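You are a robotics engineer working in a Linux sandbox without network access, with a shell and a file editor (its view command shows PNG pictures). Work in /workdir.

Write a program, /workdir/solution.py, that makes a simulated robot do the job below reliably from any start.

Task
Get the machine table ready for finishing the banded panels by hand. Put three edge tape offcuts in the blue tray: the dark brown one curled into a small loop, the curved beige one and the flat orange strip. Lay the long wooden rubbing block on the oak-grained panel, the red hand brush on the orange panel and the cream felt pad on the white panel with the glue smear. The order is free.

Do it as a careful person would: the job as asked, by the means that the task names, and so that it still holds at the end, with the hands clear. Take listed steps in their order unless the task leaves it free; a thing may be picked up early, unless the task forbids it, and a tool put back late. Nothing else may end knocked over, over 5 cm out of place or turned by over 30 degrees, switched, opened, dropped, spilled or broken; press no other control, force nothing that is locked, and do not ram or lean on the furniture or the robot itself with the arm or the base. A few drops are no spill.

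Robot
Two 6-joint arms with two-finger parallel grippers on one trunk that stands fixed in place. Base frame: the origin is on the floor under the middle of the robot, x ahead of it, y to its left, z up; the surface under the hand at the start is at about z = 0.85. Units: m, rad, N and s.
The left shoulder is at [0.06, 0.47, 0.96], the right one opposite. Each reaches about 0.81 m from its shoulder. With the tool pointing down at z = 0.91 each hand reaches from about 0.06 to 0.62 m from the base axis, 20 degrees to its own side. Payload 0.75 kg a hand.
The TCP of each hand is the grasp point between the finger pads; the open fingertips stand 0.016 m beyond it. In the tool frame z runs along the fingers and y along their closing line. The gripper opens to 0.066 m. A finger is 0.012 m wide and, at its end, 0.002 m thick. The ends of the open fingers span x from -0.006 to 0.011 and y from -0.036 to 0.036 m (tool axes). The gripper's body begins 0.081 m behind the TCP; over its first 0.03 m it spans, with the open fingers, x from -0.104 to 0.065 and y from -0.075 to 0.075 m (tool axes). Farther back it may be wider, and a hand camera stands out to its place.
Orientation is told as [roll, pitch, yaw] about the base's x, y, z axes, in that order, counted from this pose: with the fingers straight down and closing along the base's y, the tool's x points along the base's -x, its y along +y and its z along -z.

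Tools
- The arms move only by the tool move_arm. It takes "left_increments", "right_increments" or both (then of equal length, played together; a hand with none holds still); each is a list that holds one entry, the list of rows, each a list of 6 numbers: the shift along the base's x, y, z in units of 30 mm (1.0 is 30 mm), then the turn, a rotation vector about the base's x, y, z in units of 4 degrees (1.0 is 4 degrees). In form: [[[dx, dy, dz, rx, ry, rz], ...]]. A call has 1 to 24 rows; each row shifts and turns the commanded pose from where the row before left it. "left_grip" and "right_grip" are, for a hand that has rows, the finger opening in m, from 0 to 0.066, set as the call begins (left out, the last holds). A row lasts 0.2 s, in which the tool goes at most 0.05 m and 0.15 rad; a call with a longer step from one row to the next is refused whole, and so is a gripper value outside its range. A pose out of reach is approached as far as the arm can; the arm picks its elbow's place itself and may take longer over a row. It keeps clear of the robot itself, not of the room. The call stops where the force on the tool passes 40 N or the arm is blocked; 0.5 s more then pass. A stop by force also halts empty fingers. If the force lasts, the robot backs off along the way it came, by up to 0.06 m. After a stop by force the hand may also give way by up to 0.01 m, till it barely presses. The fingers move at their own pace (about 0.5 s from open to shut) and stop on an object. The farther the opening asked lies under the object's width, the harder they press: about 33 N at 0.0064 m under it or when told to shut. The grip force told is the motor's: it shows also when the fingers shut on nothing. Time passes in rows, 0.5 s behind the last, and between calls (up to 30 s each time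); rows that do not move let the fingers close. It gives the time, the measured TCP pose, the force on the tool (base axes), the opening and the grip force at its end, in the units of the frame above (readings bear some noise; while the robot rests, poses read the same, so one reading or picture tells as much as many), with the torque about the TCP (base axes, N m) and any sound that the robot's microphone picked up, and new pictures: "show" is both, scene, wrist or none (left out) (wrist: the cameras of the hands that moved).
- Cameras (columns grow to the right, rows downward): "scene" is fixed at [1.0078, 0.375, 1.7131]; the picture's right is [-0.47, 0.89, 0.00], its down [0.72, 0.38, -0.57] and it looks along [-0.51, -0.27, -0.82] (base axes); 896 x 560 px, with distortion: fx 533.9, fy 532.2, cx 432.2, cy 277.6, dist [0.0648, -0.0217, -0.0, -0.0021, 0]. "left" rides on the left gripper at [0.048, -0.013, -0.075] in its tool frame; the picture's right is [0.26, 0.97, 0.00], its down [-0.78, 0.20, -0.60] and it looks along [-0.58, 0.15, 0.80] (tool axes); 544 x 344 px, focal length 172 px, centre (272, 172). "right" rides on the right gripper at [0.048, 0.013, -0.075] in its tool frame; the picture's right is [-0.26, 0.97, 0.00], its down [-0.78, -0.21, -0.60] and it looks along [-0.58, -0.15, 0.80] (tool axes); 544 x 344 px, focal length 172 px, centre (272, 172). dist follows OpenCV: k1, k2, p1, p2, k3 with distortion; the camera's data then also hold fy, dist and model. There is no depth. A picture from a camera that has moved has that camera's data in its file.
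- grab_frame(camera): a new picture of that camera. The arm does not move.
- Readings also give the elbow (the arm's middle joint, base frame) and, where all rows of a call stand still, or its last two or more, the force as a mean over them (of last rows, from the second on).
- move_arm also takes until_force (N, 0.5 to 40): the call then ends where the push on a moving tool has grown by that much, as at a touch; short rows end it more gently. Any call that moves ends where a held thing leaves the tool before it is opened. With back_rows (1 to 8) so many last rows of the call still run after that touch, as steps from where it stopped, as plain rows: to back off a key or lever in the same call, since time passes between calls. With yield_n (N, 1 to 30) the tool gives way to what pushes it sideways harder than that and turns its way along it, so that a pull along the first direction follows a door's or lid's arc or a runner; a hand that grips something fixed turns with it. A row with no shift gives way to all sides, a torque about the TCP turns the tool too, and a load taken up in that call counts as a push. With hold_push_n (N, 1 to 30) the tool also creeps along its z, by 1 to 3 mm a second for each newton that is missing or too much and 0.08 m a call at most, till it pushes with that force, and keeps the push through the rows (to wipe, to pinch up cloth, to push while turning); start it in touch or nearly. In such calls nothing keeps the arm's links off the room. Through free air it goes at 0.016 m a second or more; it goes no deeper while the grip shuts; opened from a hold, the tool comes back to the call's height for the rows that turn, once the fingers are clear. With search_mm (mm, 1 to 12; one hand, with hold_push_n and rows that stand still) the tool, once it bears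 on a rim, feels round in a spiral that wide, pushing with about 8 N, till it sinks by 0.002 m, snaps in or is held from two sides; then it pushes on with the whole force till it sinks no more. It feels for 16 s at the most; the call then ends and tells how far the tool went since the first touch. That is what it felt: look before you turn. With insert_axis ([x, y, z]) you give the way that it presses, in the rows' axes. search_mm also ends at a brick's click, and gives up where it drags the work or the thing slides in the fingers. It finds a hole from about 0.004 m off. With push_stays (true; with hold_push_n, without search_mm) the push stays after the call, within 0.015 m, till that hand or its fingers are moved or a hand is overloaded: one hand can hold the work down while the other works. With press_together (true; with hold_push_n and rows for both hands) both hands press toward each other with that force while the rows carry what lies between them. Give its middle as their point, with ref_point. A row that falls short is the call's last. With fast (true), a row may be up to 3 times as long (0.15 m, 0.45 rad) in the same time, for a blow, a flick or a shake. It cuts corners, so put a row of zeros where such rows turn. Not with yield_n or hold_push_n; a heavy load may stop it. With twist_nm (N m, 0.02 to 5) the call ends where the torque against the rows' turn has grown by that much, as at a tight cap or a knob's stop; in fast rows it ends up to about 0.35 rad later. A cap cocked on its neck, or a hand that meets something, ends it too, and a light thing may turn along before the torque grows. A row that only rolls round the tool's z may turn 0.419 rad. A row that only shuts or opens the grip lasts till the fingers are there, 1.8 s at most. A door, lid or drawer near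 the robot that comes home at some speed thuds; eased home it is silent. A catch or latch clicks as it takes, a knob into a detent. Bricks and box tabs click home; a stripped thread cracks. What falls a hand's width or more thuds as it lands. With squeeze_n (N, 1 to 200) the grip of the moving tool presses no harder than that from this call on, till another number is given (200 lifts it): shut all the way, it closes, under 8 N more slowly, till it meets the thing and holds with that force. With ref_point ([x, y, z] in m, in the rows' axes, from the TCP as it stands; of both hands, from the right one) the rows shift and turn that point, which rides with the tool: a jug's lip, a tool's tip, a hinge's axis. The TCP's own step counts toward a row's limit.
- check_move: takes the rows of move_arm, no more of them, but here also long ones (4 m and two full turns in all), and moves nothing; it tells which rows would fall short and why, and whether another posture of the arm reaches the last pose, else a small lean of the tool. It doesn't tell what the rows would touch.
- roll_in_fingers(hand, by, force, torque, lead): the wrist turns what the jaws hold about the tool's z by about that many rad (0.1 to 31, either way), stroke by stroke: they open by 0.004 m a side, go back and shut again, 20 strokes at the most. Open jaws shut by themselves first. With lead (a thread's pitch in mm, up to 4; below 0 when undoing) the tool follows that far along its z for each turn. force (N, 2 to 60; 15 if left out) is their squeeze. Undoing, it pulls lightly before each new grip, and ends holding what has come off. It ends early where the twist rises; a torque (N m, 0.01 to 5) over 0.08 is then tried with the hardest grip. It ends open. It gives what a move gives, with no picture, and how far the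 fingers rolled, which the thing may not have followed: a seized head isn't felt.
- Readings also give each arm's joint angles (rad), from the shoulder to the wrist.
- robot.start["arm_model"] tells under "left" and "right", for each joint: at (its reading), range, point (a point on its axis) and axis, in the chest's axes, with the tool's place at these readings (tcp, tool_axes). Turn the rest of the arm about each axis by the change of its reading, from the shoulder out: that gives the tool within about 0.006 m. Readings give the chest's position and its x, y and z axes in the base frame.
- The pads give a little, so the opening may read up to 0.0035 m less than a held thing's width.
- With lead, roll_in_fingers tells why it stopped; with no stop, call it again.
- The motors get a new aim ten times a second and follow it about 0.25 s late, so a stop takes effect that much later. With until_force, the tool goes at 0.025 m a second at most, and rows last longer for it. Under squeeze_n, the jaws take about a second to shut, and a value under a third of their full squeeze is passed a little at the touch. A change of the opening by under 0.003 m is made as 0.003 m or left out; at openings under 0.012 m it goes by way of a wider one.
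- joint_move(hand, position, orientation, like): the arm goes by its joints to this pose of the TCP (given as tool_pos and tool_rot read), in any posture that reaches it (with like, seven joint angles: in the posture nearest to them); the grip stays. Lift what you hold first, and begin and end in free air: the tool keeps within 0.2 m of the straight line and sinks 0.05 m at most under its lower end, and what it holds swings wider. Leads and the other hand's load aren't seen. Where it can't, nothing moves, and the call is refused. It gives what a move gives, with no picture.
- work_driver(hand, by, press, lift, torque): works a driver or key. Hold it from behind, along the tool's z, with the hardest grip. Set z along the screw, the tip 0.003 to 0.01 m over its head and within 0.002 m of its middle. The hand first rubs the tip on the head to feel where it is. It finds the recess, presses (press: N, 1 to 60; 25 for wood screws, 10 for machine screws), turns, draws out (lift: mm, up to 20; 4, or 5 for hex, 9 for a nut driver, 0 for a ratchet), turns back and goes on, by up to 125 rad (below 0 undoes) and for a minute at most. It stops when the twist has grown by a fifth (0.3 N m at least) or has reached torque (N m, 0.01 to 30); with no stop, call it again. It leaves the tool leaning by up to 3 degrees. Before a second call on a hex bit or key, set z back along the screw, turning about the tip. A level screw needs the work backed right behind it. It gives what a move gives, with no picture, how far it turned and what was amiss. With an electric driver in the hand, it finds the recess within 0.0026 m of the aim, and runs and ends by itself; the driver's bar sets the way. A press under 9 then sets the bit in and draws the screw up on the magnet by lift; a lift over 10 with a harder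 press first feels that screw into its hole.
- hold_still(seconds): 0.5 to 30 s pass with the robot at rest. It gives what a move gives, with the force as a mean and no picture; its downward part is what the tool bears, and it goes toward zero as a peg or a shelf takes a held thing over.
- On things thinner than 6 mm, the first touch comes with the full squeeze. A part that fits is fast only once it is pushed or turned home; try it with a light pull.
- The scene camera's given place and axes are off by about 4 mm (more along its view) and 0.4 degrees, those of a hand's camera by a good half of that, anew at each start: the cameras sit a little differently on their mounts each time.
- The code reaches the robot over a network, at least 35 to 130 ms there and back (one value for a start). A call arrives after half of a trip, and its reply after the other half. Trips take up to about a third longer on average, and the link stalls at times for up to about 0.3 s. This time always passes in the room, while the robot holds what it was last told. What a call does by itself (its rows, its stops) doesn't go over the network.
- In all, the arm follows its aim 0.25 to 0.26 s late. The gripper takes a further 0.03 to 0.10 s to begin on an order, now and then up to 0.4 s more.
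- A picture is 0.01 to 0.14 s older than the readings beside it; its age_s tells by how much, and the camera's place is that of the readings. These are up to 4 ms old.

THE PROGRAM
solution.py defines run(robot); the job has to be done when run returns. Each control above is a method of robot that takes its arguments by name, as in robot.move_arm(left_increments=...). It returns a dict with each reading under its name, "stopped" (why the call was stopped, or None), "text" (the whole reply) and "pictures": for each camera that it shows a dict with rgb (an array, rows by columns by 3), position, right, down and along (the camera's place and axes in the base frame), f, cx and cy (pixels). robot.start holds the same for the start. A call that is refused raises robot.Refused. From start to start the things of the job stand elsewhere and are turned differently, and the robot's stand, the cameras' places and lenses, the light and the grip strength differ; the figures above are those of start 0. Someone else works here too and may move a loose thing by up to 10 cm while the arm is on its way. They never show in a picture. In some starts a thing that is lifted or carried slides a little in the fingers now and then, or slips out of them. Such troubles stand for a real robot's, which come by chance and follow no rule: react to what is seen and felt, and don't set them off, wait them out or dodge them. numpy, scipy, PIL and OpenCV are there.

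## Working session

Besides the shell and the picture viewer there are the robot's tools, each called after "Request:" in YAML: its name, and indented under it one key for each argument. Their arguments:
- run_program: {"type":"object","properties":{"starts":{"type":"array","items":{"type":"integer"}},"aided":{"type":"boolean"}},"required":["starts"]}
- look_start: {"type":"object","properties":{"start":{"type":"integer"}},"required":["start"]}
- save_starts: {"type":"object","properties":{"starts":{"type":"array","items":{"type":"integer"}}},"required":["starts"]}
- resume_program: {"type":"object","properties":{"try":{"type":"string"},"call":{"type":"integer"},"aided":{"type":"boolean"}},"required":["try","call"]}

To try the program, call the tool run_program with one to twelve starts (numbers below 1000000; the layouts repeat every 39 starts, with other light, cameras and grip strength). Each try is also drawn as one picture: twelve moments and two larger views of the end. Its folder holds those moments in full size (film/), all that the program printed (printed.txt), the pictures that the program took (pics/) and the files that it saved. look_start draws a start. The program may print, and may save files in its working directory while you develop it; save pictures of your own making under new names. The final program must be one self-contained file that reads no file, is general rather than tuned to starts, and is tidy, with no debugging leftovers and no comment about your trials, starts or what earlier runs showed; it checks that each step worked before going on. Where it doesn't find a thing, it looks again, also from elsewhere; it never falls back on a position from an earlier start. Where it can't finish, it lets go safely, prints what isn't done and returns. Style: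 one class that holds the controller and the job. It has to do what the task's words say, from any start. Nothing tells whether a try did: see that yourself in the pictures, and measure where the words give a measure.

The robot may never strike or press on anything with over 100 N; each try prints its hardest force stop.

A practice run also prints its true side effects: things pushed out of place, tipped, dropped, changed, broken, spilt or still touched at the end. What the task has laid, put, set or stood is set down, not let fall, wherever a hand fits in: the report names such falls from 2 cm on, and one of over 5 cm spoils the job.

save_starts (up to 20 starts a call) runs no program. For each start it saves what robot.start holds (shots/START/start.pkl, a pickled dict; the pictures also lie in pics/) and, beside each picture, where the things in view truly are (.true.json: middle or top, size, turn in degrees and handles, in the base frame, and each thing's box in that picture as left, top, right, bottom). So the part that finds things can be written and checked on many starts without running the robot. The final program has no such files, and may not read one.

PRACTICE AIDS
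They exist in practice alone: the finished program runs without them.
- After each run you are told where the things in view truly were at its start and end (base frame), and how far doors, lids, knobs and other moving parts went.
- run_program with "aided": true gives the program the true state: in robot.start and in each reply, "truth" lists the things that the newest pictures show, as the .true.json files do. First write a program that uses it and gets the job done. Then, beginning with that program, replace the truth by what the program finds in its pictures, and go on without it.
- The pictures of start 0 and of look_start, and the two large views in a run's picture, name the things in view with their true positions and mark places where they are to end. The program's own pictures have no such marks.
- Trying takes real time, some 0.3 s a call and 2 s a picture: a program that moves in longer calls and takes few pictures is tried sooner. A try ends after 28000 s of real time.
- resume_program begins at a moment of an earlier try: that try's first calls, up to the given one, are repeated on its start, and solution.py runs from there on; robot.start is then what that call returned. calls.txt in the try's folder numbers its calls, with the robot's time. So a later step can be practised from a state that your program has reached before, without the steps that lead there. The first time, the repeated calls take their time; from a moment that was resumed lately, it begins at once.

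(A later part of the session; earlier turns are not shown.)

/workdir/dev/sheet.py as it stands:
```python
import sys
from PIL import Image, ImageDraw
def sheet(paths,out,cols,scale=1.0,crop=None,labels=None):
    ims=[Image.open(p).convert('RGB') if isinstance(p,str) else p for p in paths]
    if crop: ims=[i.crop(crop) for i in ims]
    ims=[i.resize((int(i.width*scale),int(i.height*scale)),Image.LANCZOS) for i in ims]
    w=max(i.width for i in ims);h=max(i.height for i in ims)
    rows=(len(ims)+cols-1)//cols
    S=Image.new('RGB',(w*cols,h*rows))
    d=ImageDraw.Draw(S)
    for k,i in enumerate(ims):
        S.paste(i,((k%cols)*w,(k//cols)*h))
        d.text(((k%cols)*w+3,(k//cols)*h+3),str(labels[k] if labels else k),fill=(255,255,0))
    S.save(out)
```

View /workdir/view/s0.png

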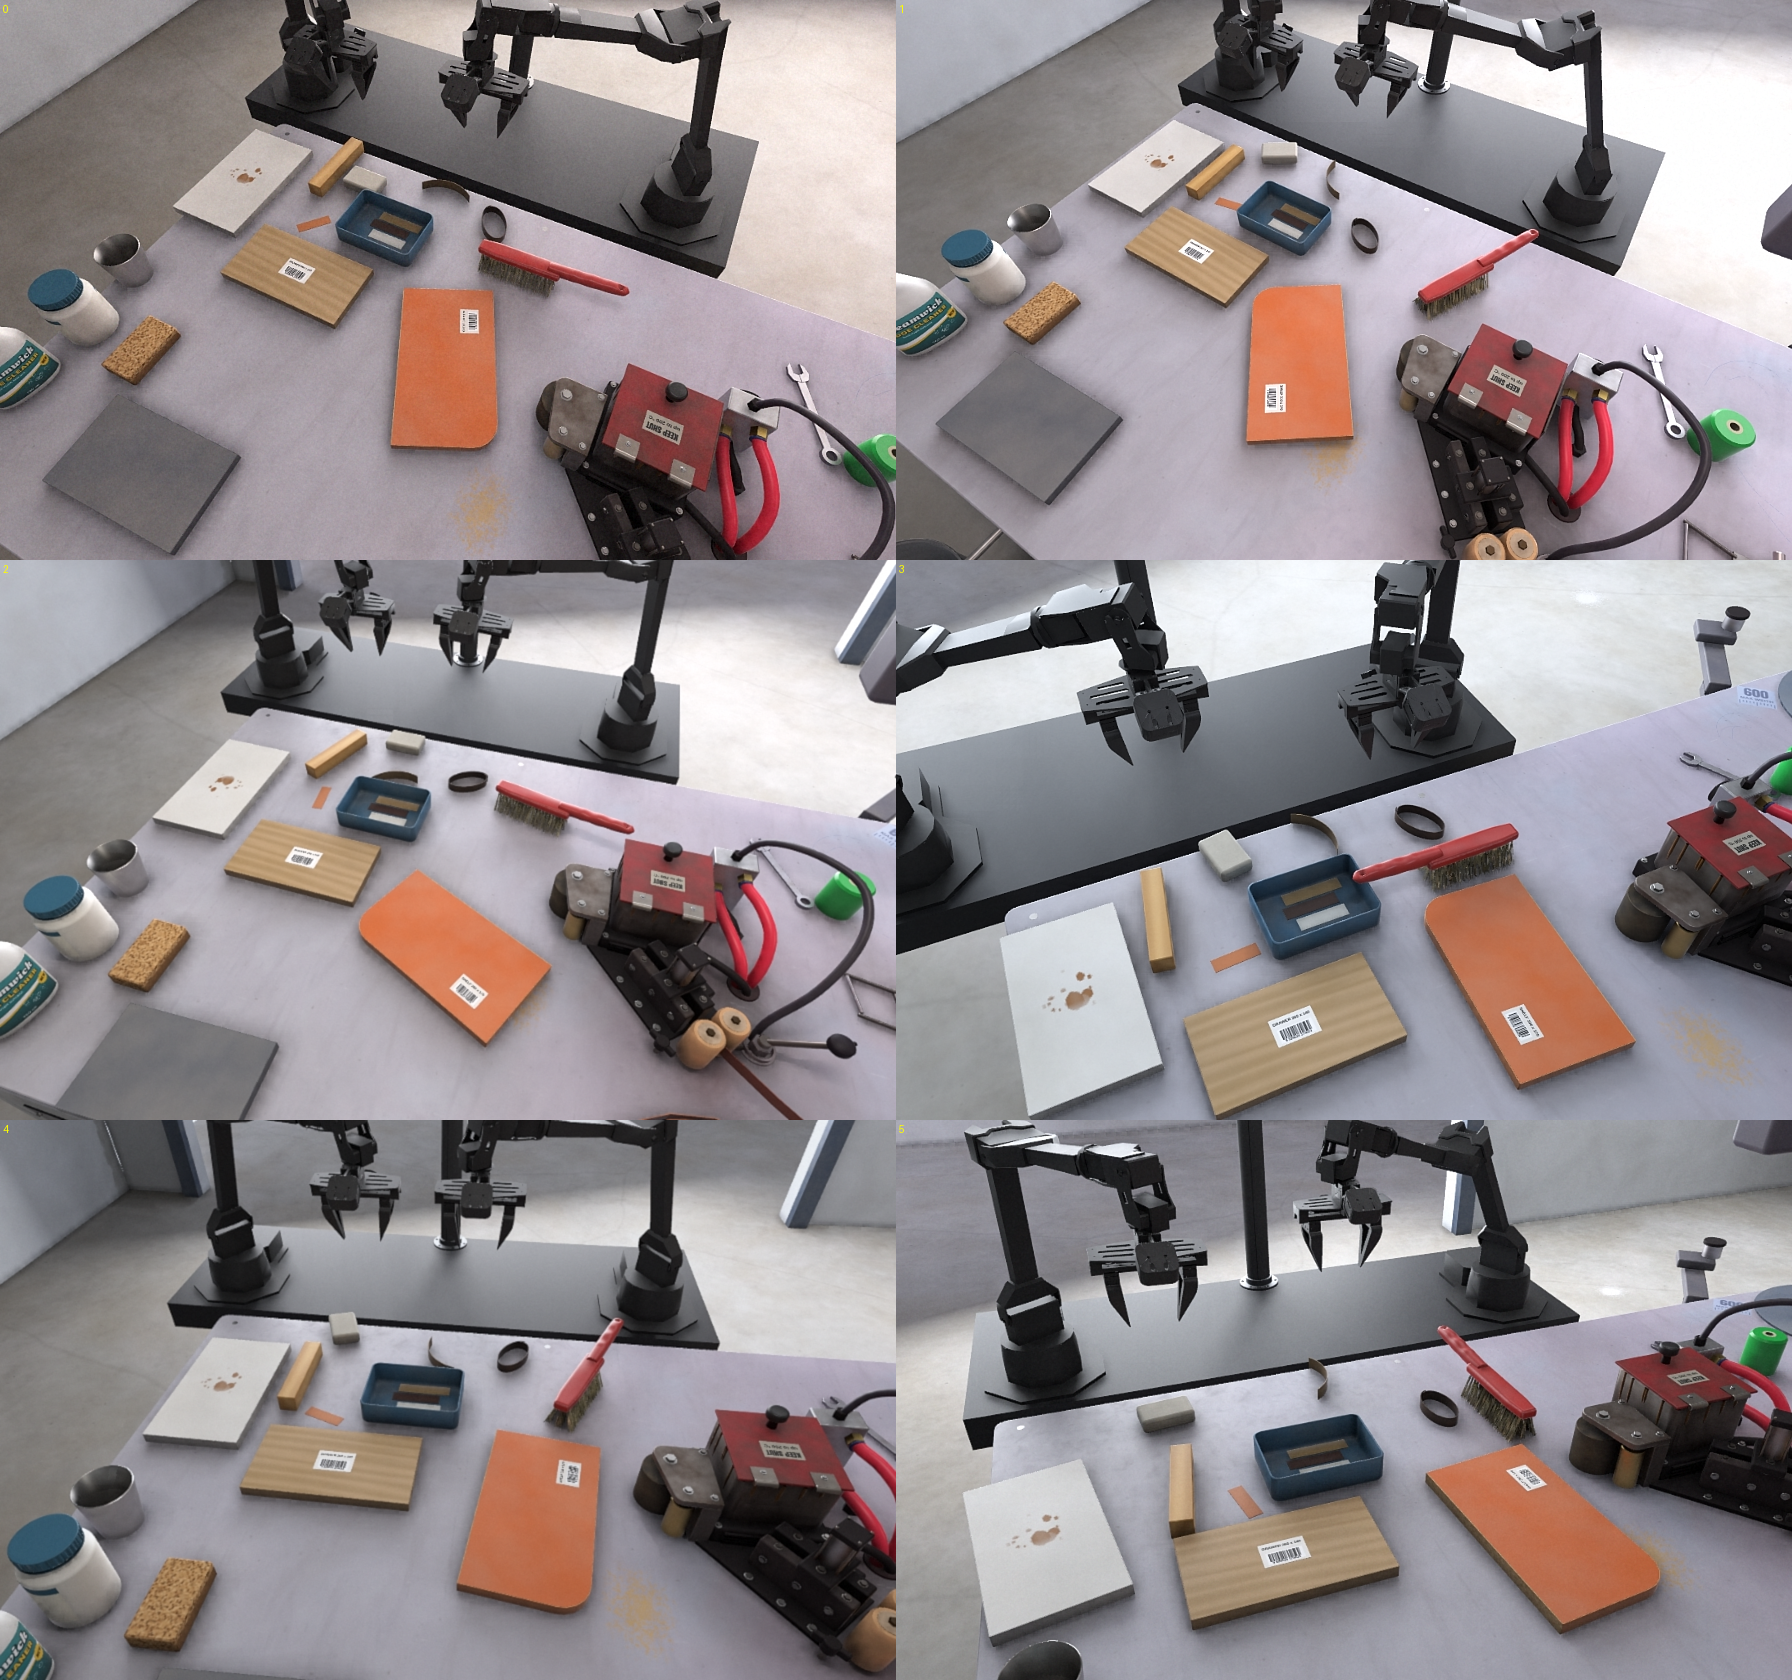

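View /workdir/view/s6.png

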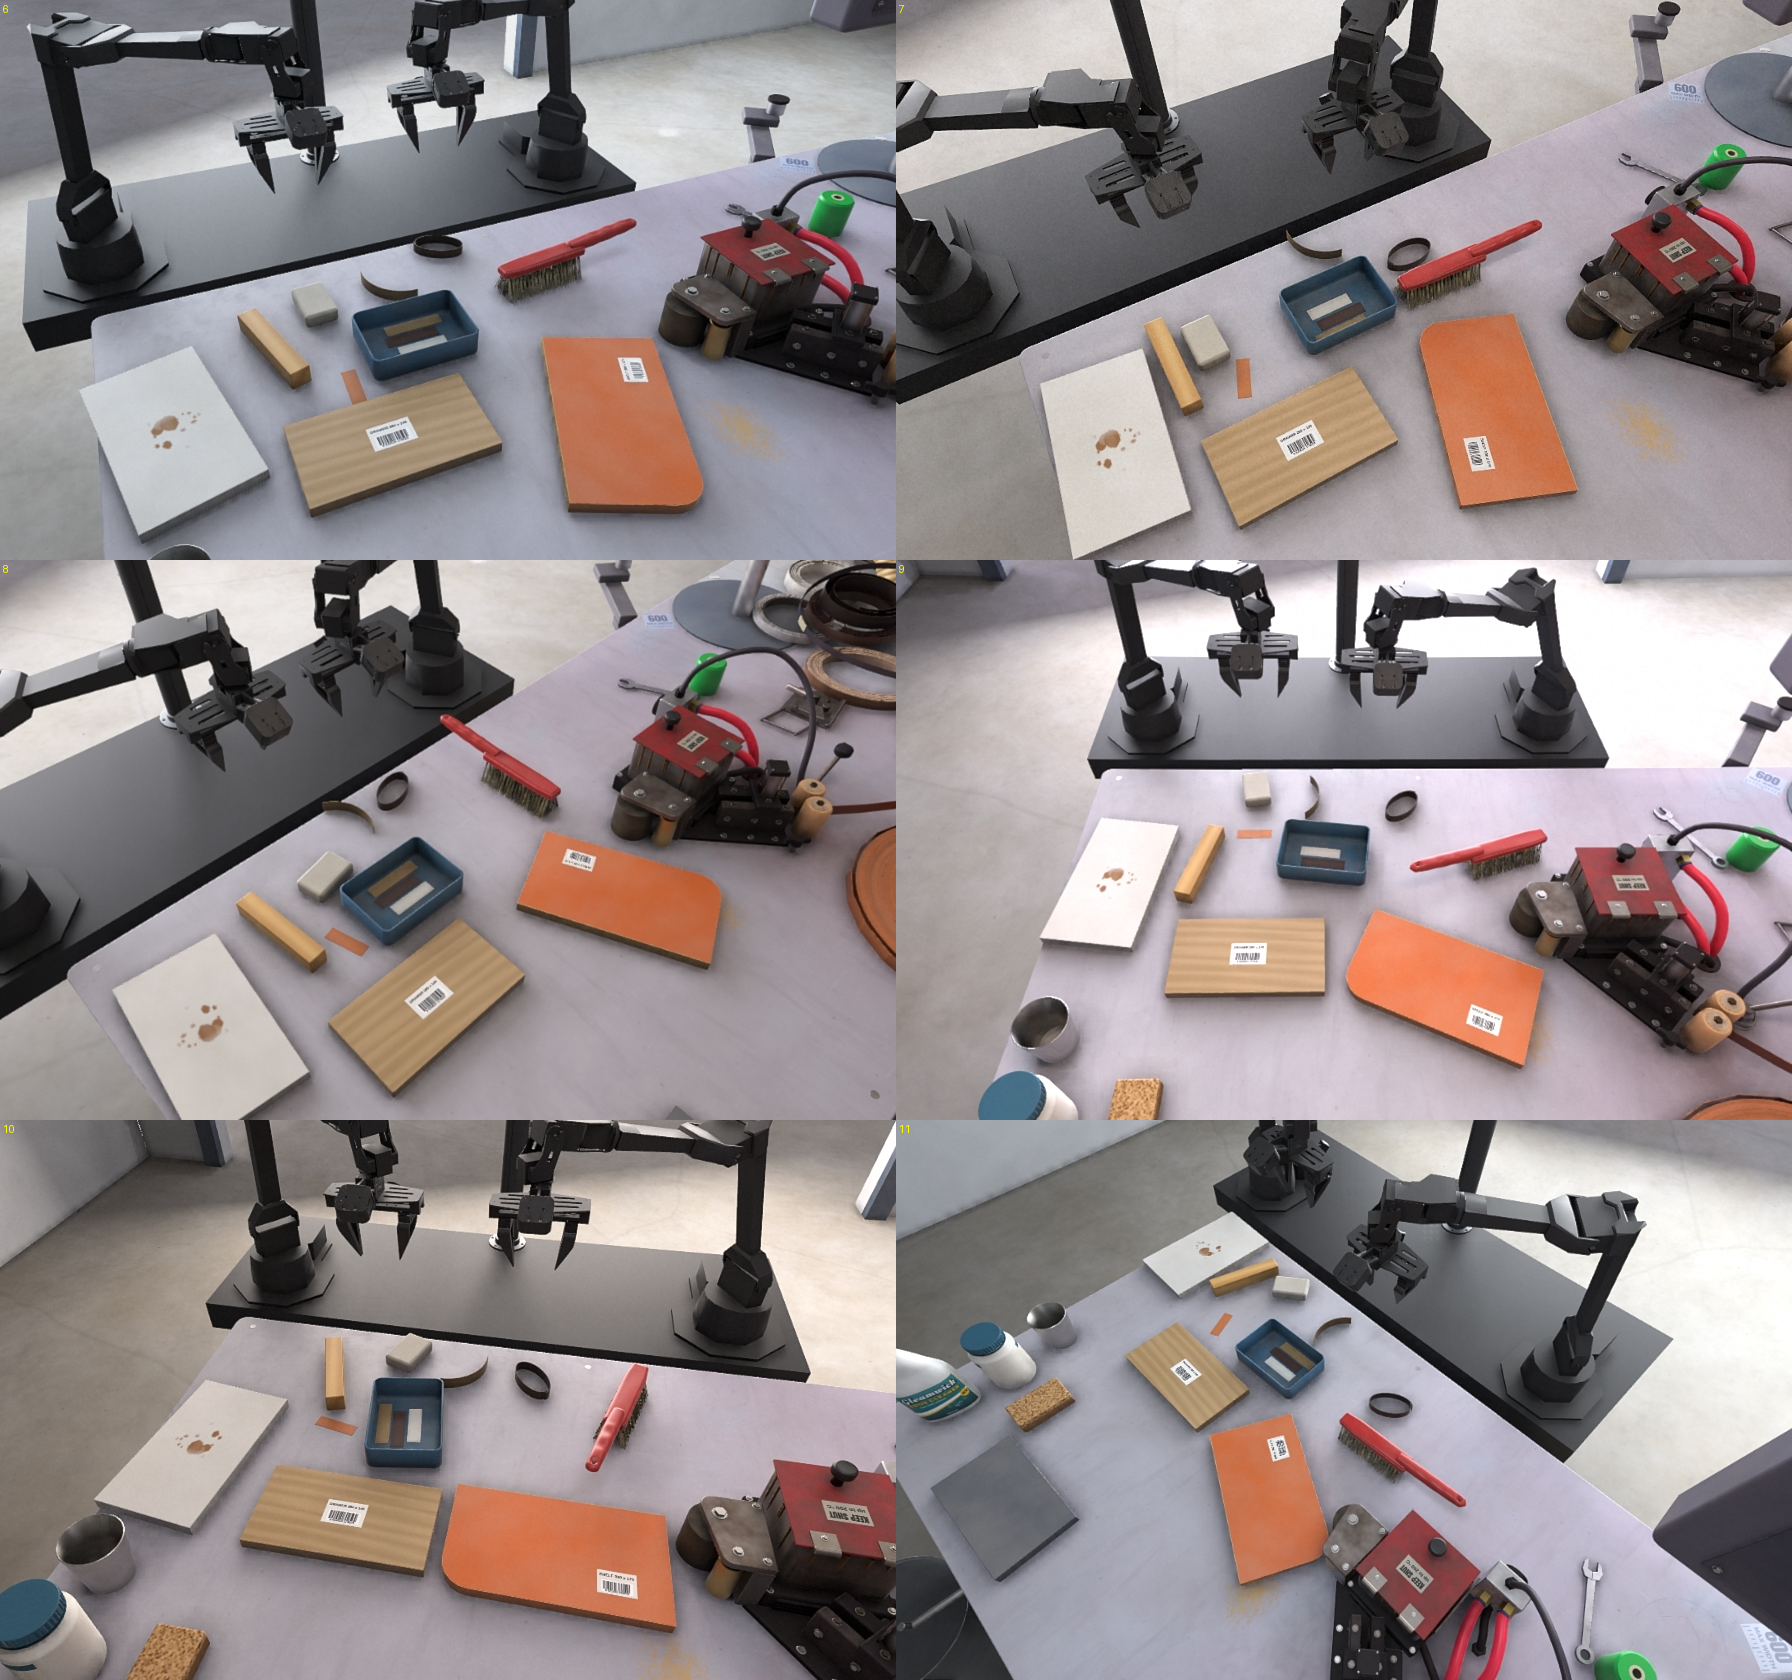

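```bash
cd /workdir; python3 -c "
import json,pickle,collections
T=collections.defaultdict(list)
for i in range(39):
    seen={}
    for c in ['scene','left','right']:
        d=json.load(open(f'shots/{i}/pics/000_{c}.true.json'))
        for t in d['things']:
            n=t['name']
            if n=='tape offcut':
                n+= ' flat' if t['centre'][2]<t.get('foot_top_z')[0]+1 and abs(t['size'][0]-0.07)<0.003 else ' tray'
            if c=='scene' or n not in seen:
                if 'size' in t and not n.endswith('tray') or n=='blue offcut tray':
                    seen[n]=1
                    T[n].append((i,c[0],t['centre'],t['size'],t['yaw']))
for n,l in T.items():
    if 'label' in n: continue
    print(n,len(l))
    for x in l[:14]: print('   ',*x)
"
```

```text
curled dark offcut 39
    0 s [0.299, 0.152, 0.859] [0.098, 0.054, 0.018] -147.0
    1 s [0.402, 0.125, 0.859] [0.098, 0.054, 0.018] -129.0
    2 s [0.362, 0.15, 0.859] [0.098, 0.054, 0.018] 120.0
    3 s [0.318, 0.31, 0.859] [0.098, 0.054, 0.018] -149.0
    4 s [0.309, 0.182, 0.859] [0.098, 0.054, 0.018] 153.0
    5 s [0.434, 0.148, 0.859] [0.098, 0.054, 0.018] -175.0
    6 s [0.267, 0.095, 0.859] [0.098, 0.054, 0.018] -119.0
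    7 s [0.366, 0.27, 0.859] [0.098, 0.054, 0.018] -86.0
    8 s [0.278, 0.157, 0.859] [0.098, 0.054, 0.018] 113.0
    9 s [0.349, 0.104, 0.859] [0.098, 0.054, 0.018] 137.0
    10 s [0.323, 0.101, 0.859] [0.098, 0.054, 0.018] 34.0
    11 s [0.376, 0.275, 0.859] [0.098, 0.054, 0.018] 125.0
    12 s [0.284, 0.165, 0.859] [0.098, 0.054, 0.018] -21.0
    13 s [0.293, 0.331, 0.859] [0.098, 0.054, 0.018] -1.0
blue offcut tray 39
    0 s [0.42, -0.04, 0.872] [0.17, 0.12, 0.045] 90.0
    1 s [0.46, -0.04, 0.872] [0.17, 0.12, 0.045] 90.0
    2 s [0.511, 0.01, 0.872] [0.17, 0.12, 0.045] 90.0
    3 s [0.42, 0.073, 0.872] [0.17, 0.12, 0.045] 90.0
    4 s [0.466, 0.01, 0.872] [0.17, 0.12, 0.045] 90.0
    5 s [0.51, -0.09, 0.872] [0.17, 0.12, 0.045] 90.0
    6 s [0.49, -0.04, 0.872] [0.17, 0.12, 0.045] 90.0
    7 s [0.408, 0.099, 0.872] [0.17, 0.12, 0.045] -90.0
    8 s [0.471, 0.01, 0.872] [0.17, 0.12, 0.045] 90.0
    9 s [0.484, -0.06, 0.872] [0.17, 0.12, 0.045] -97.0
    10 s [0.482, -0.094, 0.872] [0.17, 0.12, 0.045] -170.0
    11 s [0.467, 0.028, 0.872] [0.17, 0.12, 0.045] 93.0
    12 s [0.453, 0.01, 0.872] [0.17, 0.12, 0.045] 90.0
    13 s [0.497, 0.19, 0.872] [0.17, 0.12, 0.045] 104.0
curled tape offcut 39
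    0 s [0.258, 0.021, 0.861] [0.11, 0.039, 0.022] 83.0
    1 s [0.291, -0.02, 0.861] [0.11, 0.039, 0.022] -156.0
    2 s [0.408, -0.011, 0.861] [0.11, 0.039, 0.022] 102.0
    3 s [0.277, 0.139, 0.861] [0.11, 0.039, 0.022] 8.0
    4 s [0.329, 0.038, 0.861] [0.11, 0.039, 0.022] -162.0
    5 s [0.279, -0.016, 0.861] [0.11, 0.039, 0.022] -22.0
    6 s [0.348, -0.035, 0.861] [0.11, 0.039, 0.022] -151.0
    7 s [0.266, 0.124, 0.861] [0.11, 0.039, 0.022] -154.0
    8 s [0.276, 0.058, 0.861] [0.11, 0.039, 0.022] 4.0
    9 s [0.325, -0.088, 0.861] [0.11, 0.039, 0.022] -18.0
    10 s [0.328, -0.018, 0.861] [0.11, 0.039, 0.022] -55.0
    11 s [0.323, 0.042, 0.861] [0.11, 0.039, 0.022] 161.0
    12 s [0.304, 0.002, 0.861] [0.11, 0.039, 0.022] 16.0
    13 s [0.336, 0.213, 0.861] [0.11, 0.039, 0.022] 113.0
wooden rubbing block 39
    0 s [0.308, -0.231, 0.866] [0.17, 0.032, 0.032] -2.0
    1 s [0.42, -0.26, 0.866] [0.17, 0.032, 0.032] 0.0
    2 s [0.363, -0.165, 0.866] [0.17, 0.032, 0.032] -21.0
    3 s [0.344, -0.145, 0.866] [0.17, 0.032, 0.032] -10.0
    4 s [0.426, -0.21, 0.866] [0.17, 0.032, 0.032] 0.0
    5 s [0.511, -0.292, 0.866] [0.17, 0.032, 0.032] 171.0
    6 s [0.427, -0.247, 0.866] [0.17, 0.032, 0.032] -164.0
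    7 s [0.38, -0.187, 0.866] [0.17, 0.032, 0.032] 0.0
    8 s [0.399, -0.178, 0.866] [0.17, 0.032, 0.032] 6.0
    9 s [0.503, -0.297, 0.866] [0.17, 0.032, 0.032] 165.0
    10 s [0.376, -0.251, 0.866] [0.17, 0.032, 0.032] -162.0
    11 s [0.363, -0.224, 0.866] [0.17, 0.032, 0.032] 163.0
    12 s [0.361, -0.195, 0.866] [0.17, 0.032, 0.032] 10.0
    13 s [0.458, -0.01, 0.866] [0.17, 0.032, 0.032] 0.0
oak drawer panel 39
    0 s [0.59, -0.14, 0.859] [0.26, 0.14, 0.018] 90.0
    1 s [0.63, -0.14, 0.859] [0.26, 0.14, 0.018] 90.0
    2 s [0.681, -0.09, 0.859] [0.26, 0.14, 0.018] 90.0
    3 s [0.59, -0.027, 0.859] [0.26, 0.14, 0.018] 90.0
    4 s [0.636, -0.09, 0.859] [0.26, 0.14, 0.018] 90.0
    5 s [0.68, -0.19, 0.859] [0.26, 0.14, 0.018] 90.0
    6 s [0.66, -0.14, 0.859] [0.26, 0.14, 0.018] 90.0
    7 s [0.59, -0.067, 0.859] [0.26, 0.14, 0.018] 90.0
    8 s [0.641, -0.09, 0.859] [0.26, 0.14, 0.018] 90.0
    9 s [0.702, -0.19, 0.859] [0.26, 0.14, 0.018] 90.0
    10 s [0.677, -0.14, 0.859] [0.26, 0.14, 0.018] 90.0
    11 s [0.637, -0.09, 0.859] [0.26, 0.14, 0.018] 90.0
    12 s [0.623, -0.09, 0.859] [0.26, 0.14, 0.018] 90.0
    13 s [0.668, 0.11, 0.859] [0.26, 0.14, 0.018] 90.0
hand brush 39
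    0 s [0.391, 0.303, 0.889] [0.284, 0.036, 0.078] -88.0
    1 s [0.386, 0.368, 0.889] [0.284, 0.036, 0.078] -26.0
    2 s [0.437, 0.361, 0.889] [0.284, 0.036, 0.078] -105.0
    3 s [0.43, 0.272, 0.889] [0.284, 0.036, 0.078] 90.0
    4 s [0.371, 0.321, 0.889] [0.284, 0.036, 0.078] -25.0
    5 s [0.411, 0.233, 0.889] [0.284, 0.036, 0.078] 3.0
    6 s [0.422, 0.277, 0.889] [0.284, 0.036, 0.078] -84.0
    7 s [0.447, 0.343, 0.889] [0.284, 0.036, 0.078] -93.0
    8 s [0.375, 0.328, 0.889] [0.284, 0.036, 0.078] 2.0
    9 s [0.513, 0.229, 0.889] [0.284, 0.036, 0.078] 109.0
    10 s [0.438, 0.239, 0.889] [0.284, 0.036, 0.078] 163.0
    11 s [0.475, 0.383, 0.889] [0.284, 0.036, 0.078] -86.0
    12 s [0.4, 0.375, 0.889] [0.284, 0.036, 0.078] -95.0
    13 s [0.406, 0.47, 0.889] [0.284, 0.036, 0.078] -9.0
orange shelf panel 39
    0 s [0.631, 0.205, 0.859] [0.3, 0.17, 0.018] -155.0
    1 s [0.716, 0.169, 0.859] [0.3, 0.17, 0.018] 35.0
    2 s [0.784, 0.226, 0.859] [0.3, 0.17, 0.018] 65.0
    3 s [0.629, 0.292, 0.859] [0.3, 0.17, 0.018] -3.0
    4 s [0.688, 0.227, 0.859] [0.3, 0.17, 0.018] 173.0
    5 s [0.733, 0.149, 0.859] [0.3, 0.17, 0.018] -174.0
    6 s [0.74, 0.159, 0.859] [0.3, 0.17, 0.018] 156.0
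    7 s [0.673, 0.221, 0.859] [0.3, 0.17, 0.018] -21.0
    8 s [0.714, 0.268, 0.859] [0.3, 0.17, 0.018] -155.0
    9 s [0.751, 0.134, 0.859] [0.3, 0.17, 0.018] 66.0
    10 s [0.677, 0.16, 0.859] [0.3, 0.17, 0.018] 90.0
    11 s [0.687, 0.243, 0.859] [0.3, 0.17, 0.018] -117.0
    12 s [0.623, 0.21, 0.859] [0.3, 0.17, 0.018] 90.0
    13 s [0.749, 0.418, 0.859] [0.3, 0.17, 0.018] -79.0
hard felt pad 39
    0 s [0.318, -0.152, 0.862] [0.085, 0.055, 0.025] -91.0
    1 s [0.285, -0.178, 0.862] [0.085, 0.055, 0.025] 124.0
    2 s [0.272, -0.029, 0.862] [0.085, 0.055, 0.025] 89.0
    3 s [0.263, -0.014, 0.862] [0.085, 0.055, 0.025] 10.0
    4 s [0.261, -0.17, 0.862] [0.085, 0.055, 0.025] 21.0
    5 s [0.309, -0.286, 0.862] [0.085, 0.055, 0.025] 96.0
    6 s [0.347, -0.161, 0.862] [0.085, 0.055, 0.025] 3.0
    7 s [0.364, -0.126, 0.862] [0.085, 0.055, 0.025] -179.0
    8 s [0.357, -0.06, 0.862] [0.085, 0.055, 0.025] -77.0
    9 s [0.301, -0.205, 0.862] [0.085, 0.055, 0.025] -171.0
    10 s [0.292, -0.132, 0.862] [0.085, 0.055, 0.025] 160.0
    11 s [0.303, -0.121, 0.862] [0.085, 0.055, 0.025] 127.0
    12 s [0.288, -0.094, 0.862] [0.085, 0.055, 0.025] -173.0
    13 s [0.371, 0.07, 0.862] [0.085, 0.055, 0.025] -101.0
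white door panel 39
    0 s [0.43, -0.39, 0.859] [0.28, 0.16, 0.018] 0.0
    1 s [0.47, -0.39, 0.859] [0.28, 0.16, 0.018] 0.0
    2 s [0.534, -0.351, 0.859] [0.28, 0.16, 0.018] 180.0
    3 s [0.43, -0.277, 0.859] [0.28, 0.16, 0.018] 0.0
    4 s [0.476, -0.34, 0.859] [0.28, 0.16, 0.018] 0.0
    5 s [0.547, -0.478, 0.859] [0.28, 0.16, 0.018] 9.0
    6 s [0.532, -0.409, 0.859] [0.28, 0.16, 0.018] -168.0
    7 s [0.46, -0.312, 0.859] [0.28, 0.16, 0.018] 175.0
    8 s [0.465, -0.347, 0.859] [0.28, 0.16, 0.018] -6.0
    9 s [0.538, -0.451, 0.859] [0.28, 0.16, 0.018] 172.0
    10 s [0.592, -0.405, 0.859] [0.28, 0.16, 0.018] -8.0
    11 s [0.374, -0.363, 0.859] [0.28, 0.16, 0.018] -2.0
    12 s [0.463, -0.34, 0.859] [0.28, 0.16, 0.018] 0.0
    13 s [0.55, -0.157, 0.859] [0.28, 0.16, 0.018] -5.0
tape offcut flat 39
    0 s [0.464, -0.191, 0.85] [0.07, 0.022, 0.001] -40.0
    1 s [0.476, -0.177, 0.85] [0.07, 0.022, 0.001] -79.0
    2 s [0.499, -0.143, 0.85] [0.07, 0.022, 0.001] -173.0
    3 s [0.446, -0.06, 0.85] [0.07, 0.022, 0.001] -87.0
    4 s [0.517, -0.143, 0.85] [0.07, 0.022, 0.001] 70.0
    5 s [0.55, -0.211, 0.85] [0.07, 0.022, 0.001] -167.0
    6 s [0.541, -0.156, 0.85] [0.07, 0.022, 0.001] 177.0
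    7 s [0.447, -0.096, 0.85] [0.07, 0.022, 0.001] 159.0
    8 s [0.475, -0.111, 0.85] [0.07, 0.022, 0.001] -164.0
    9 s [0.418, -0.202, 0.85] [0.07, 0.022, 0.001] -89.0
    10 s [0.493, -0.213, 0.85] [0.07, 0.022, 0.001] -102.0
    11 s [0.492, -0.157, 0.85] [0.07, 0.022, 0.001] -158.0
    12 s [0.497, -0.122, 0.85] [0.07, 0.022, 0.001] 29.0
    13 s [0.499, 0.046, 0.85] [0.07, 0.022, 0.001] -14.0
ring spanner 1
    37 s [0.433, 0.773, 0.854] [0.172, 0.034, 0.008] -155.0
green tie film roll 1
    37 s [0.491, 0.85, 0.886] [0.061, 0.058, 0.072] 0.0
```

```bash
cd /workdir; cat > dev/truth.py <<'E'
import json,pickle,numpy as np
NAMES={'curled dark offcut':'loop','blue offcut tray':'tray','curled tape offcut':'arc','wooden rubbing block':'block','oak drawer panel':'oak','hand brush':'brush','orange shelf panel':'orange','hard felt pad':'pad','white door panel':'white'}
def norm(things):
    o={}
    for t in things:
        n=t['name']
        if n in NAMES: o[NAMES[n]]=t
        elif n=='tape offcut' and abs(t['size'][0]-0.07)<0.003: o['strip']=t
        elif n=='tape offcut': o.setdefault('others',[]).append(t)
        else: o[n]=t
    return o
def truth(i):
    o={}
    for c in ['left','right','scene']:
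        o.update(norm(json.load(open(f'/workdir/shots/{i}/pics/000_{c}.true.json'))['things']))
    return o
def start(i): return pickle.load(open(f'/workdir/shots/{i}/start.pkl','rb'))
def corners(t):
    a=np.radians(t['yaw']);u=np.array([np.cos(a),np.sin(a)]);v=np.array([-u[1],u[0]]);c=np.array(t['centre'][:2]);L,W=t['size'][:2]
    return np.array([c+u*L/2*i+v*W/2*j for i,j in[(1,1),(1,-1),(-1,-1),(-1,1)]])
E
python3 - <<'E'
import sys; sys.path.insert(0,'/workdir/dev')
from truth import *
from sheet import sheet
from PIL import Image, ImageDraw
ims=[]
col=dict(loop='brown',tray='blue',arc='tan',block='gold',oak='goldenrod',brush='red',orange='orange',pad='ivory',white='white',strip='orangered')
for i in range(39):
    T=truth(i); im=Image.new('RGB',(360,240),(60,60,60)); d=ImageDraw.Draw(im)
    P=lambda p:((p[1]+0.6)*280,(p[0]-0.1)*280)
    for n,c in col.items():
        d.polygon([P(p) for p in corners(T[n])],outline=c,fill=c if n in('strip',) else None)
    h=T['brush']['handles'][0]; x,y=P(h); d.ellipse([x-2,y-2,x+2,y+2],fill='red')
    if 'tool drawer' in T:
        h=T['tool drawer']['handles'][0]; x,y=P(h); d.ellipse([x-2,y-2,x+2,y+2],fill='green')
    for s in (0.47,-0.47):
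        x,y=P((0.06,s)); r=0.66*280; d.ellipse([x-r,y-r,x+r,y+r],outline=(90,90,90))
    ims.append(im)
    s=start(i); print(i, s['pictures']['scene']['position'], round(s['pictures']['scene']['f']), s['pictures']['scene']['rgb'].shape, s['left_tool_pos'], s['right_tool_pos'], T.get('tool drawer',{}).get('handles'),T.get('tool drawer',{}).get('axis'), s['arm_model']['left']['point'][1],s['chest position'])
sheet(ims,'/workdir/view/lay.png',5)
E
```

```text
0 [1.0078 0.375  1.7131] 534 (560, 896, 3) [0.2739, 0.0961, 1.0803] [0.3048, -0.1809, 1.0818] [[0.183, -0.198, 0.69]] [-1.0, 0.0, 0.0] [0.06, 0.47, 0.0] [-0.0002, -0.0002, 0.96]
1 [1.0595 0.4471 1.6822] 520 (560, 896, 3) [0.284, 0.0583, 1.0803] [0.3143, -0.1633, 1.082] [[0.183, -0.248, 0.69]] [-1.0, 0.0, 0.0] [0.06, 0.47, 0.0] [-0.0, -0.0001, 0.96]
2 [1.2507 0.3449 1.6363] 528 (560, 896, 3) [0.2642, 0.1199, 1.0812] [0.2659, -0.1161, 1.0811] [[0.183, -0.198, 0.69]] [-1.0, 0.0, 0.0] [0.06, 0.47, 0.0] [-0.0, 0.0, 0.9598]
3 [ 1.0417 -0.1858  1.7364] 730 (560, 896, 3) [0.3516, 0.2268, 1.0818] [0.2761, -0.0903, 1.1172] None None [0.06, 0.47, 0.0] [0.0001, 0.0002, 0.9599]
4 [1.2584 0.1533 1.5622] 592 (560, 896, 3) [0.2744, 0.0934, 1.0808] [0.2695, -0.1065, 1.0803] [[0.183, -0.198, 0.69]] [-1.0, 0.0, 0.0] [0.06, 0.47, 0.0] [0.0001, -0.0001, 0.96]
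5 [ 1.3471 -0.3552  1.5548] 736 (560, 896, 3) [0.2892, 0.0304, 1.0796] [0.3839, -0.2807, 1.0813] [[0.183, -0.298, 0.69]] [-1.0, 0.0, 0.0] [0.06, 0.47, 0.0] [0.0001, 0.0001, 0.96]
6 [ 1.2576 -0.3323  1.605 ] 710 (560, 896, 3) [0.2745, 0.094, 1.0802] [0.3147, -0.1629, 1.0817] [[0.183, -0.248, 0.69]] [-1.0, 0.0, 0.0] [0.06, 0.47, 0.0] [0.0, 0.0, 0.9602]
7 [ 0.9416 -0.2123  1.8154] 663 (560, 896, 3) [0.3021, 0.1851, 1.0815] [0.2622, -0.1244, 1.0814] [[0.183, -0.148, 0.69]] [-1.0, 0.0, 0.0] [0.06, 0.47, 0.0] [-0.0002, 0.0001, 0.96]
8 [ 1.0299 -0.4471  1.8047] 728 (560, 896, 3) [0.2743, 0.0954, 1.1055] [0.2707, -0.1044, 1.1072] [[0.183, -0.198, 0.69]] [-1.0, 0.0, 0.0] [0.06, 0.47, 0.0] [-0.0001, 0.0002, 0.9598]
9 [ 1.1936 -0.062   1.7617] 584 (560, 896, 3) [0.2869, 0.0441, 1.0802] [0.3059, -0.1792, 1.1205] None None [0.06, 0.47, 0.0] [-0.0, -0.0001, 0.96]
10 [1.1993 0.0885 1.6077] 632 (560, 896, 3) [0.2787, 0.0803, 1.0805] [0.3053, -0.1802, 1.0815] [[0.183, -0.248, 0.69]] [-1.0, 0.0, 0.0] [0.06, 0.47, 0.0] [-0.0, -0.0001, 0.96]
11 [0.8467 0.5719 1.7627] 498 (560, 896, 3) [0.313, 0.1657, 1.0815] [0.2719, -0.1017, 1.1248] None None [0.06, 0.47, 0.0] [-0.0001, 0.0, 0.96]
12 [1.0201 0.3313 1.6325] 572 (560, 896, 3) [0.2734, 0.098, 1.0802] [0.3098, -0.1718, 1.0815] [[0.183, -0.198, 0.69]] [-1.0, 0.0, 0.0] [0.06, 0.47, 0.0] [0.0002, 0.0, 0.9598]
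13 [ 1.4839 -0.2393  1.8645] 760 (560, 896, 3) [0.3559, 0.3796, 1.0823] [0.2897, -0.0156, 1.0797] [[0.183, 0.002, 0.69]] [-1.0, 0.0, 0.0] [0.06, 0.47, 0.0] [-0.0002, 0.0, 0.96]
14 [ 1.1919 -0.4829  1.7037] 603 (560, 896, 3) [0.4164, 0.3764, 1.0818] [0.3005, -0.4704, 1.1583] None None [0.06, 0.47, 0.0] [0.0001, 0.0, 0.9599]
15 [0.9946 0.6003 1.6534] 518 (560, 896, 3) [0.2659, 0.1166, 1.0817] [0.2671, -0.1129, 1.0809] [[0.233, -0.198, 0.69]] [-1.0, 0.0, 0.0] [0.06, 0.47, 0.0] [-0.0, 0.0001, 0.96]
16 [0.965  0.6156 1.5011] 570 (560, 896, 3) [0.2781, 0.0825, 1.0804] [0.3517, -0.2273, 1.0815] [[0.183, -0.298, 0.69]] [-1.0, 0.0, 0.0] [0.06, 0.47, 0.0] [0.0001, -0.0, 0.9601]
17 [ 0.9316 -0.5177  1.8633] 608 (560, 896, 3) [0.2842, 0.0588, 1.0795] [0.3147, -0.1623, 1.0817] [[0.233, -0.248, 0.69]] [-1.0, 0.0, 0.0] [0.06, 0.47, 0.0] [0.0, 0.0002, 0.96]
18 [ 0.7993 -0.6317  1.5823] 689 (560, 896, 3) [0.2652, 0.1183, 1.1085] [0.2725, -0.0994, 1.0805] [[0.183, -0.198, 0.69]] [-1.0, 0.0, 0.0] [0.06, 0.47, 0.0] [0.0002, 0.0002, 0.96]
19 [1.0655 0.5247 1.6036] 517 (560, 896, 3) [0.2764, 0.0896, 1.106] [0.3108, -0.1712, 1.1046] [[0.183, -0.198, 0.69]] [-1.0, 0.0, 0.0] [0.06, 0.47, 0.0] [0.0002, -0.0, 0.96]
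20 [1.1796 0.3807 1.5449] 554 (560, 896, 3) [0.2751, 0.0937, 1.0814] [0.2879, -0.2068, 1.1521] None None [0.06, 0.47, 0.0] [-0.0001, -0.0002, 0.96]
21 [1.0397 0.1813 1.8255] 461 (560, 896, 3) [0.272, 0.1012, 1.1098] [0.2646, -0.119, 1.0816] [[0.183, -0.248, 0.69]] [-1.0, 0.0, 0.0] [0.06, 0.47, 0.0] [0.0001, 0.0, 0.96]
22 [ 1.0867 -0.56    1.5408] 699 (560, 896, 3) [0.26, 0.1296, 1.1069] [0.3142, -0.1634, 1.082] [[0.233, -0.148, 0.69]] [-1.0, 0.0, 0.0] [0.06, 0.47, 0.0] [0.0, -0.0001, 0.96]
23 [ 1.1097 -0.1411  1.686 ] 718 (560, 896, 3) [0.2821, 0.0695, 1.1095] [0.2997, -0.1889, 1.082] [[0.183, -0.298, 0.69]] [-1.0, 0.0, 0.0] [0.06, 0.47, 0.0] [-0.0, 0.0001, 0.96]
24 [ 1.4136 -0.5176  1.849 ] 760 (560, 896, 3) [0.2695, 0.1079, 1.0812] [0.3095, -0.1726, 1.0812] [[0.183, -0.198, 0.69]] [-1.0, 0.0, 0.0] [0.06, 0.47, 0.0] [0.0001, -0.0002, 0.9601]
25 [1.3041 0.2357 1.5151] 583 (560, 896, 3) [0.284, 0.0584, 1.1068] [0.3004, -0.1872, 1.0818] [[0.183, -0.298, 0.69]] [-1.0, 0.0, 0.0] [0.06, 0.47, 0.0] [0.0001, -0.0, 0.9602]
26 [0.9953 0.7378 1.5114] 535 (560, 896, 3) [0.3167, 0.1586, 1.0816] [0.2737, -0.0956, 1.0813] [[0.183, -0.198, 0.69]] [-1.0, 0.0, 0.0] [0.06, 0.47, 0.0] [-0.0, -0.0001, 0.9599]
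27 [ 1.5431 -0.1006  1.9545] 760 (560, 896, 3) [0.285, 0.0543, 1.0804] [0.2993, -0.1905, 1.1334] None None [0.06, 0.47, 0.0] [-0.0001, -0.0, 0.96]
28 [0.9777 0.3051 1.8583] 464 (560, 896, 3) [0.2822, 0.0673, 1.0801] [0.351, -0.2278, 1.0818] [[0.183, -0.198, 0.69]] [-1.0, 0.0, 0.0] [0.06, 0.47, 0.0] [0.0001, 0.0001, 0.96]
29 [0.7657 0.8916 2.0429] 760 (560, 896, 3) [0.2724, 0.101, 1.1099] [0.2584, -0.1313, 1.1095] None None [0.06, 0.47, 0.0] [-0.0, 0.0, 0.96]
30 [ 1.2886 -0.337   1.5206] 736 (560, 896, 3) [0.2812, 0.0706, 1.0801] [0.2962, -0.1935, 1.1041] [[0.183, -0.198, 0.69]] [-1.0, 0.0, 0.0] [0.06, 0.47, 0.0] [0.0001, -0.0, 0.96]
31 [1.2975 0.0902 2.0534] 760 (560, 896, 3) [0.2886, 0.0336, 1.0795] [0.3481, -0.2817, 1.0819] [[0.183, -0.298, 0.69]] [-1.0, 0.0, 0.0] [0.06, 0.47, 0.0] [0.0002, -0.0001, 0.9601]
32 [1.07   0.5278 1.529 ] 545 (560, 896, 3) [0.2877, 0.0373, 1.0798] [0.3203, -0.2696, 1.1301] None None [0.06, 0.47, 0.0] [-0.0, -0.0001, 0.9599]
33 [1.1786 0.3647 1.6062] 510 (560, 896, 3) [0.2683, 0.1101, 1.081] [0.2719, -0.1013, 1.0806] [[0.183, -0.198, 0.69]] [-1.0, 0.0, 0.0] [0.06, 0.47, 0.0] [0.0001, -0.0001, 0.9601]
34 [1.0194 0.145  1.803 ] 524 (560, 896, 3) [0.2661, 0.1158, 1.1141] [0.271, -0.1043, 1.081] [[0.233, -0.198, 0.69]] [-1.0, 0.0, 0.0] [0.06, 0.47, 0.0] [-0.0001, 0.0, 0.9599]
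35 [ 1.1807 -0.3447  1.6542] 760 (560, 896, 3) [0.2757, 0.0917, 1.0809] [0.2666, -0.1143, 1.1122] None None [0.06, 0.47, 0.0] [0.0001, -0.0001, 0.9601]
36 [1.2818 0.7226 2.0601] 584 (560, 896, 3) [0.3086, 0.2834, 1.1597] [0.3002, -0.4696, 1.1579] None None [0.06, 0.47, 0.0] [-0.0001, -0.0001, 0.96]
37 [0.6652 0.949  1.637 ] 696 (560, 896, 3) [0.3361, 0.7087, 1.0664] [0.2629, -0.123, 1.0814] None None [0.06, 0.47, 0.0] [0.0001, -0.0002, 0.96]
38 [ 1.1131 -0.3801  2.0995] 760 (560, 896, 3) [0.2685, 0.1089, 1.0813] [0.2747, -0.0932, 1.0809] [[0.233, -0.198, 0.69]] [-1.0, 0.0, 0.0] [0.06, 0.47, 0.0] [-0.0001, 0.0001, 0.9599]
```

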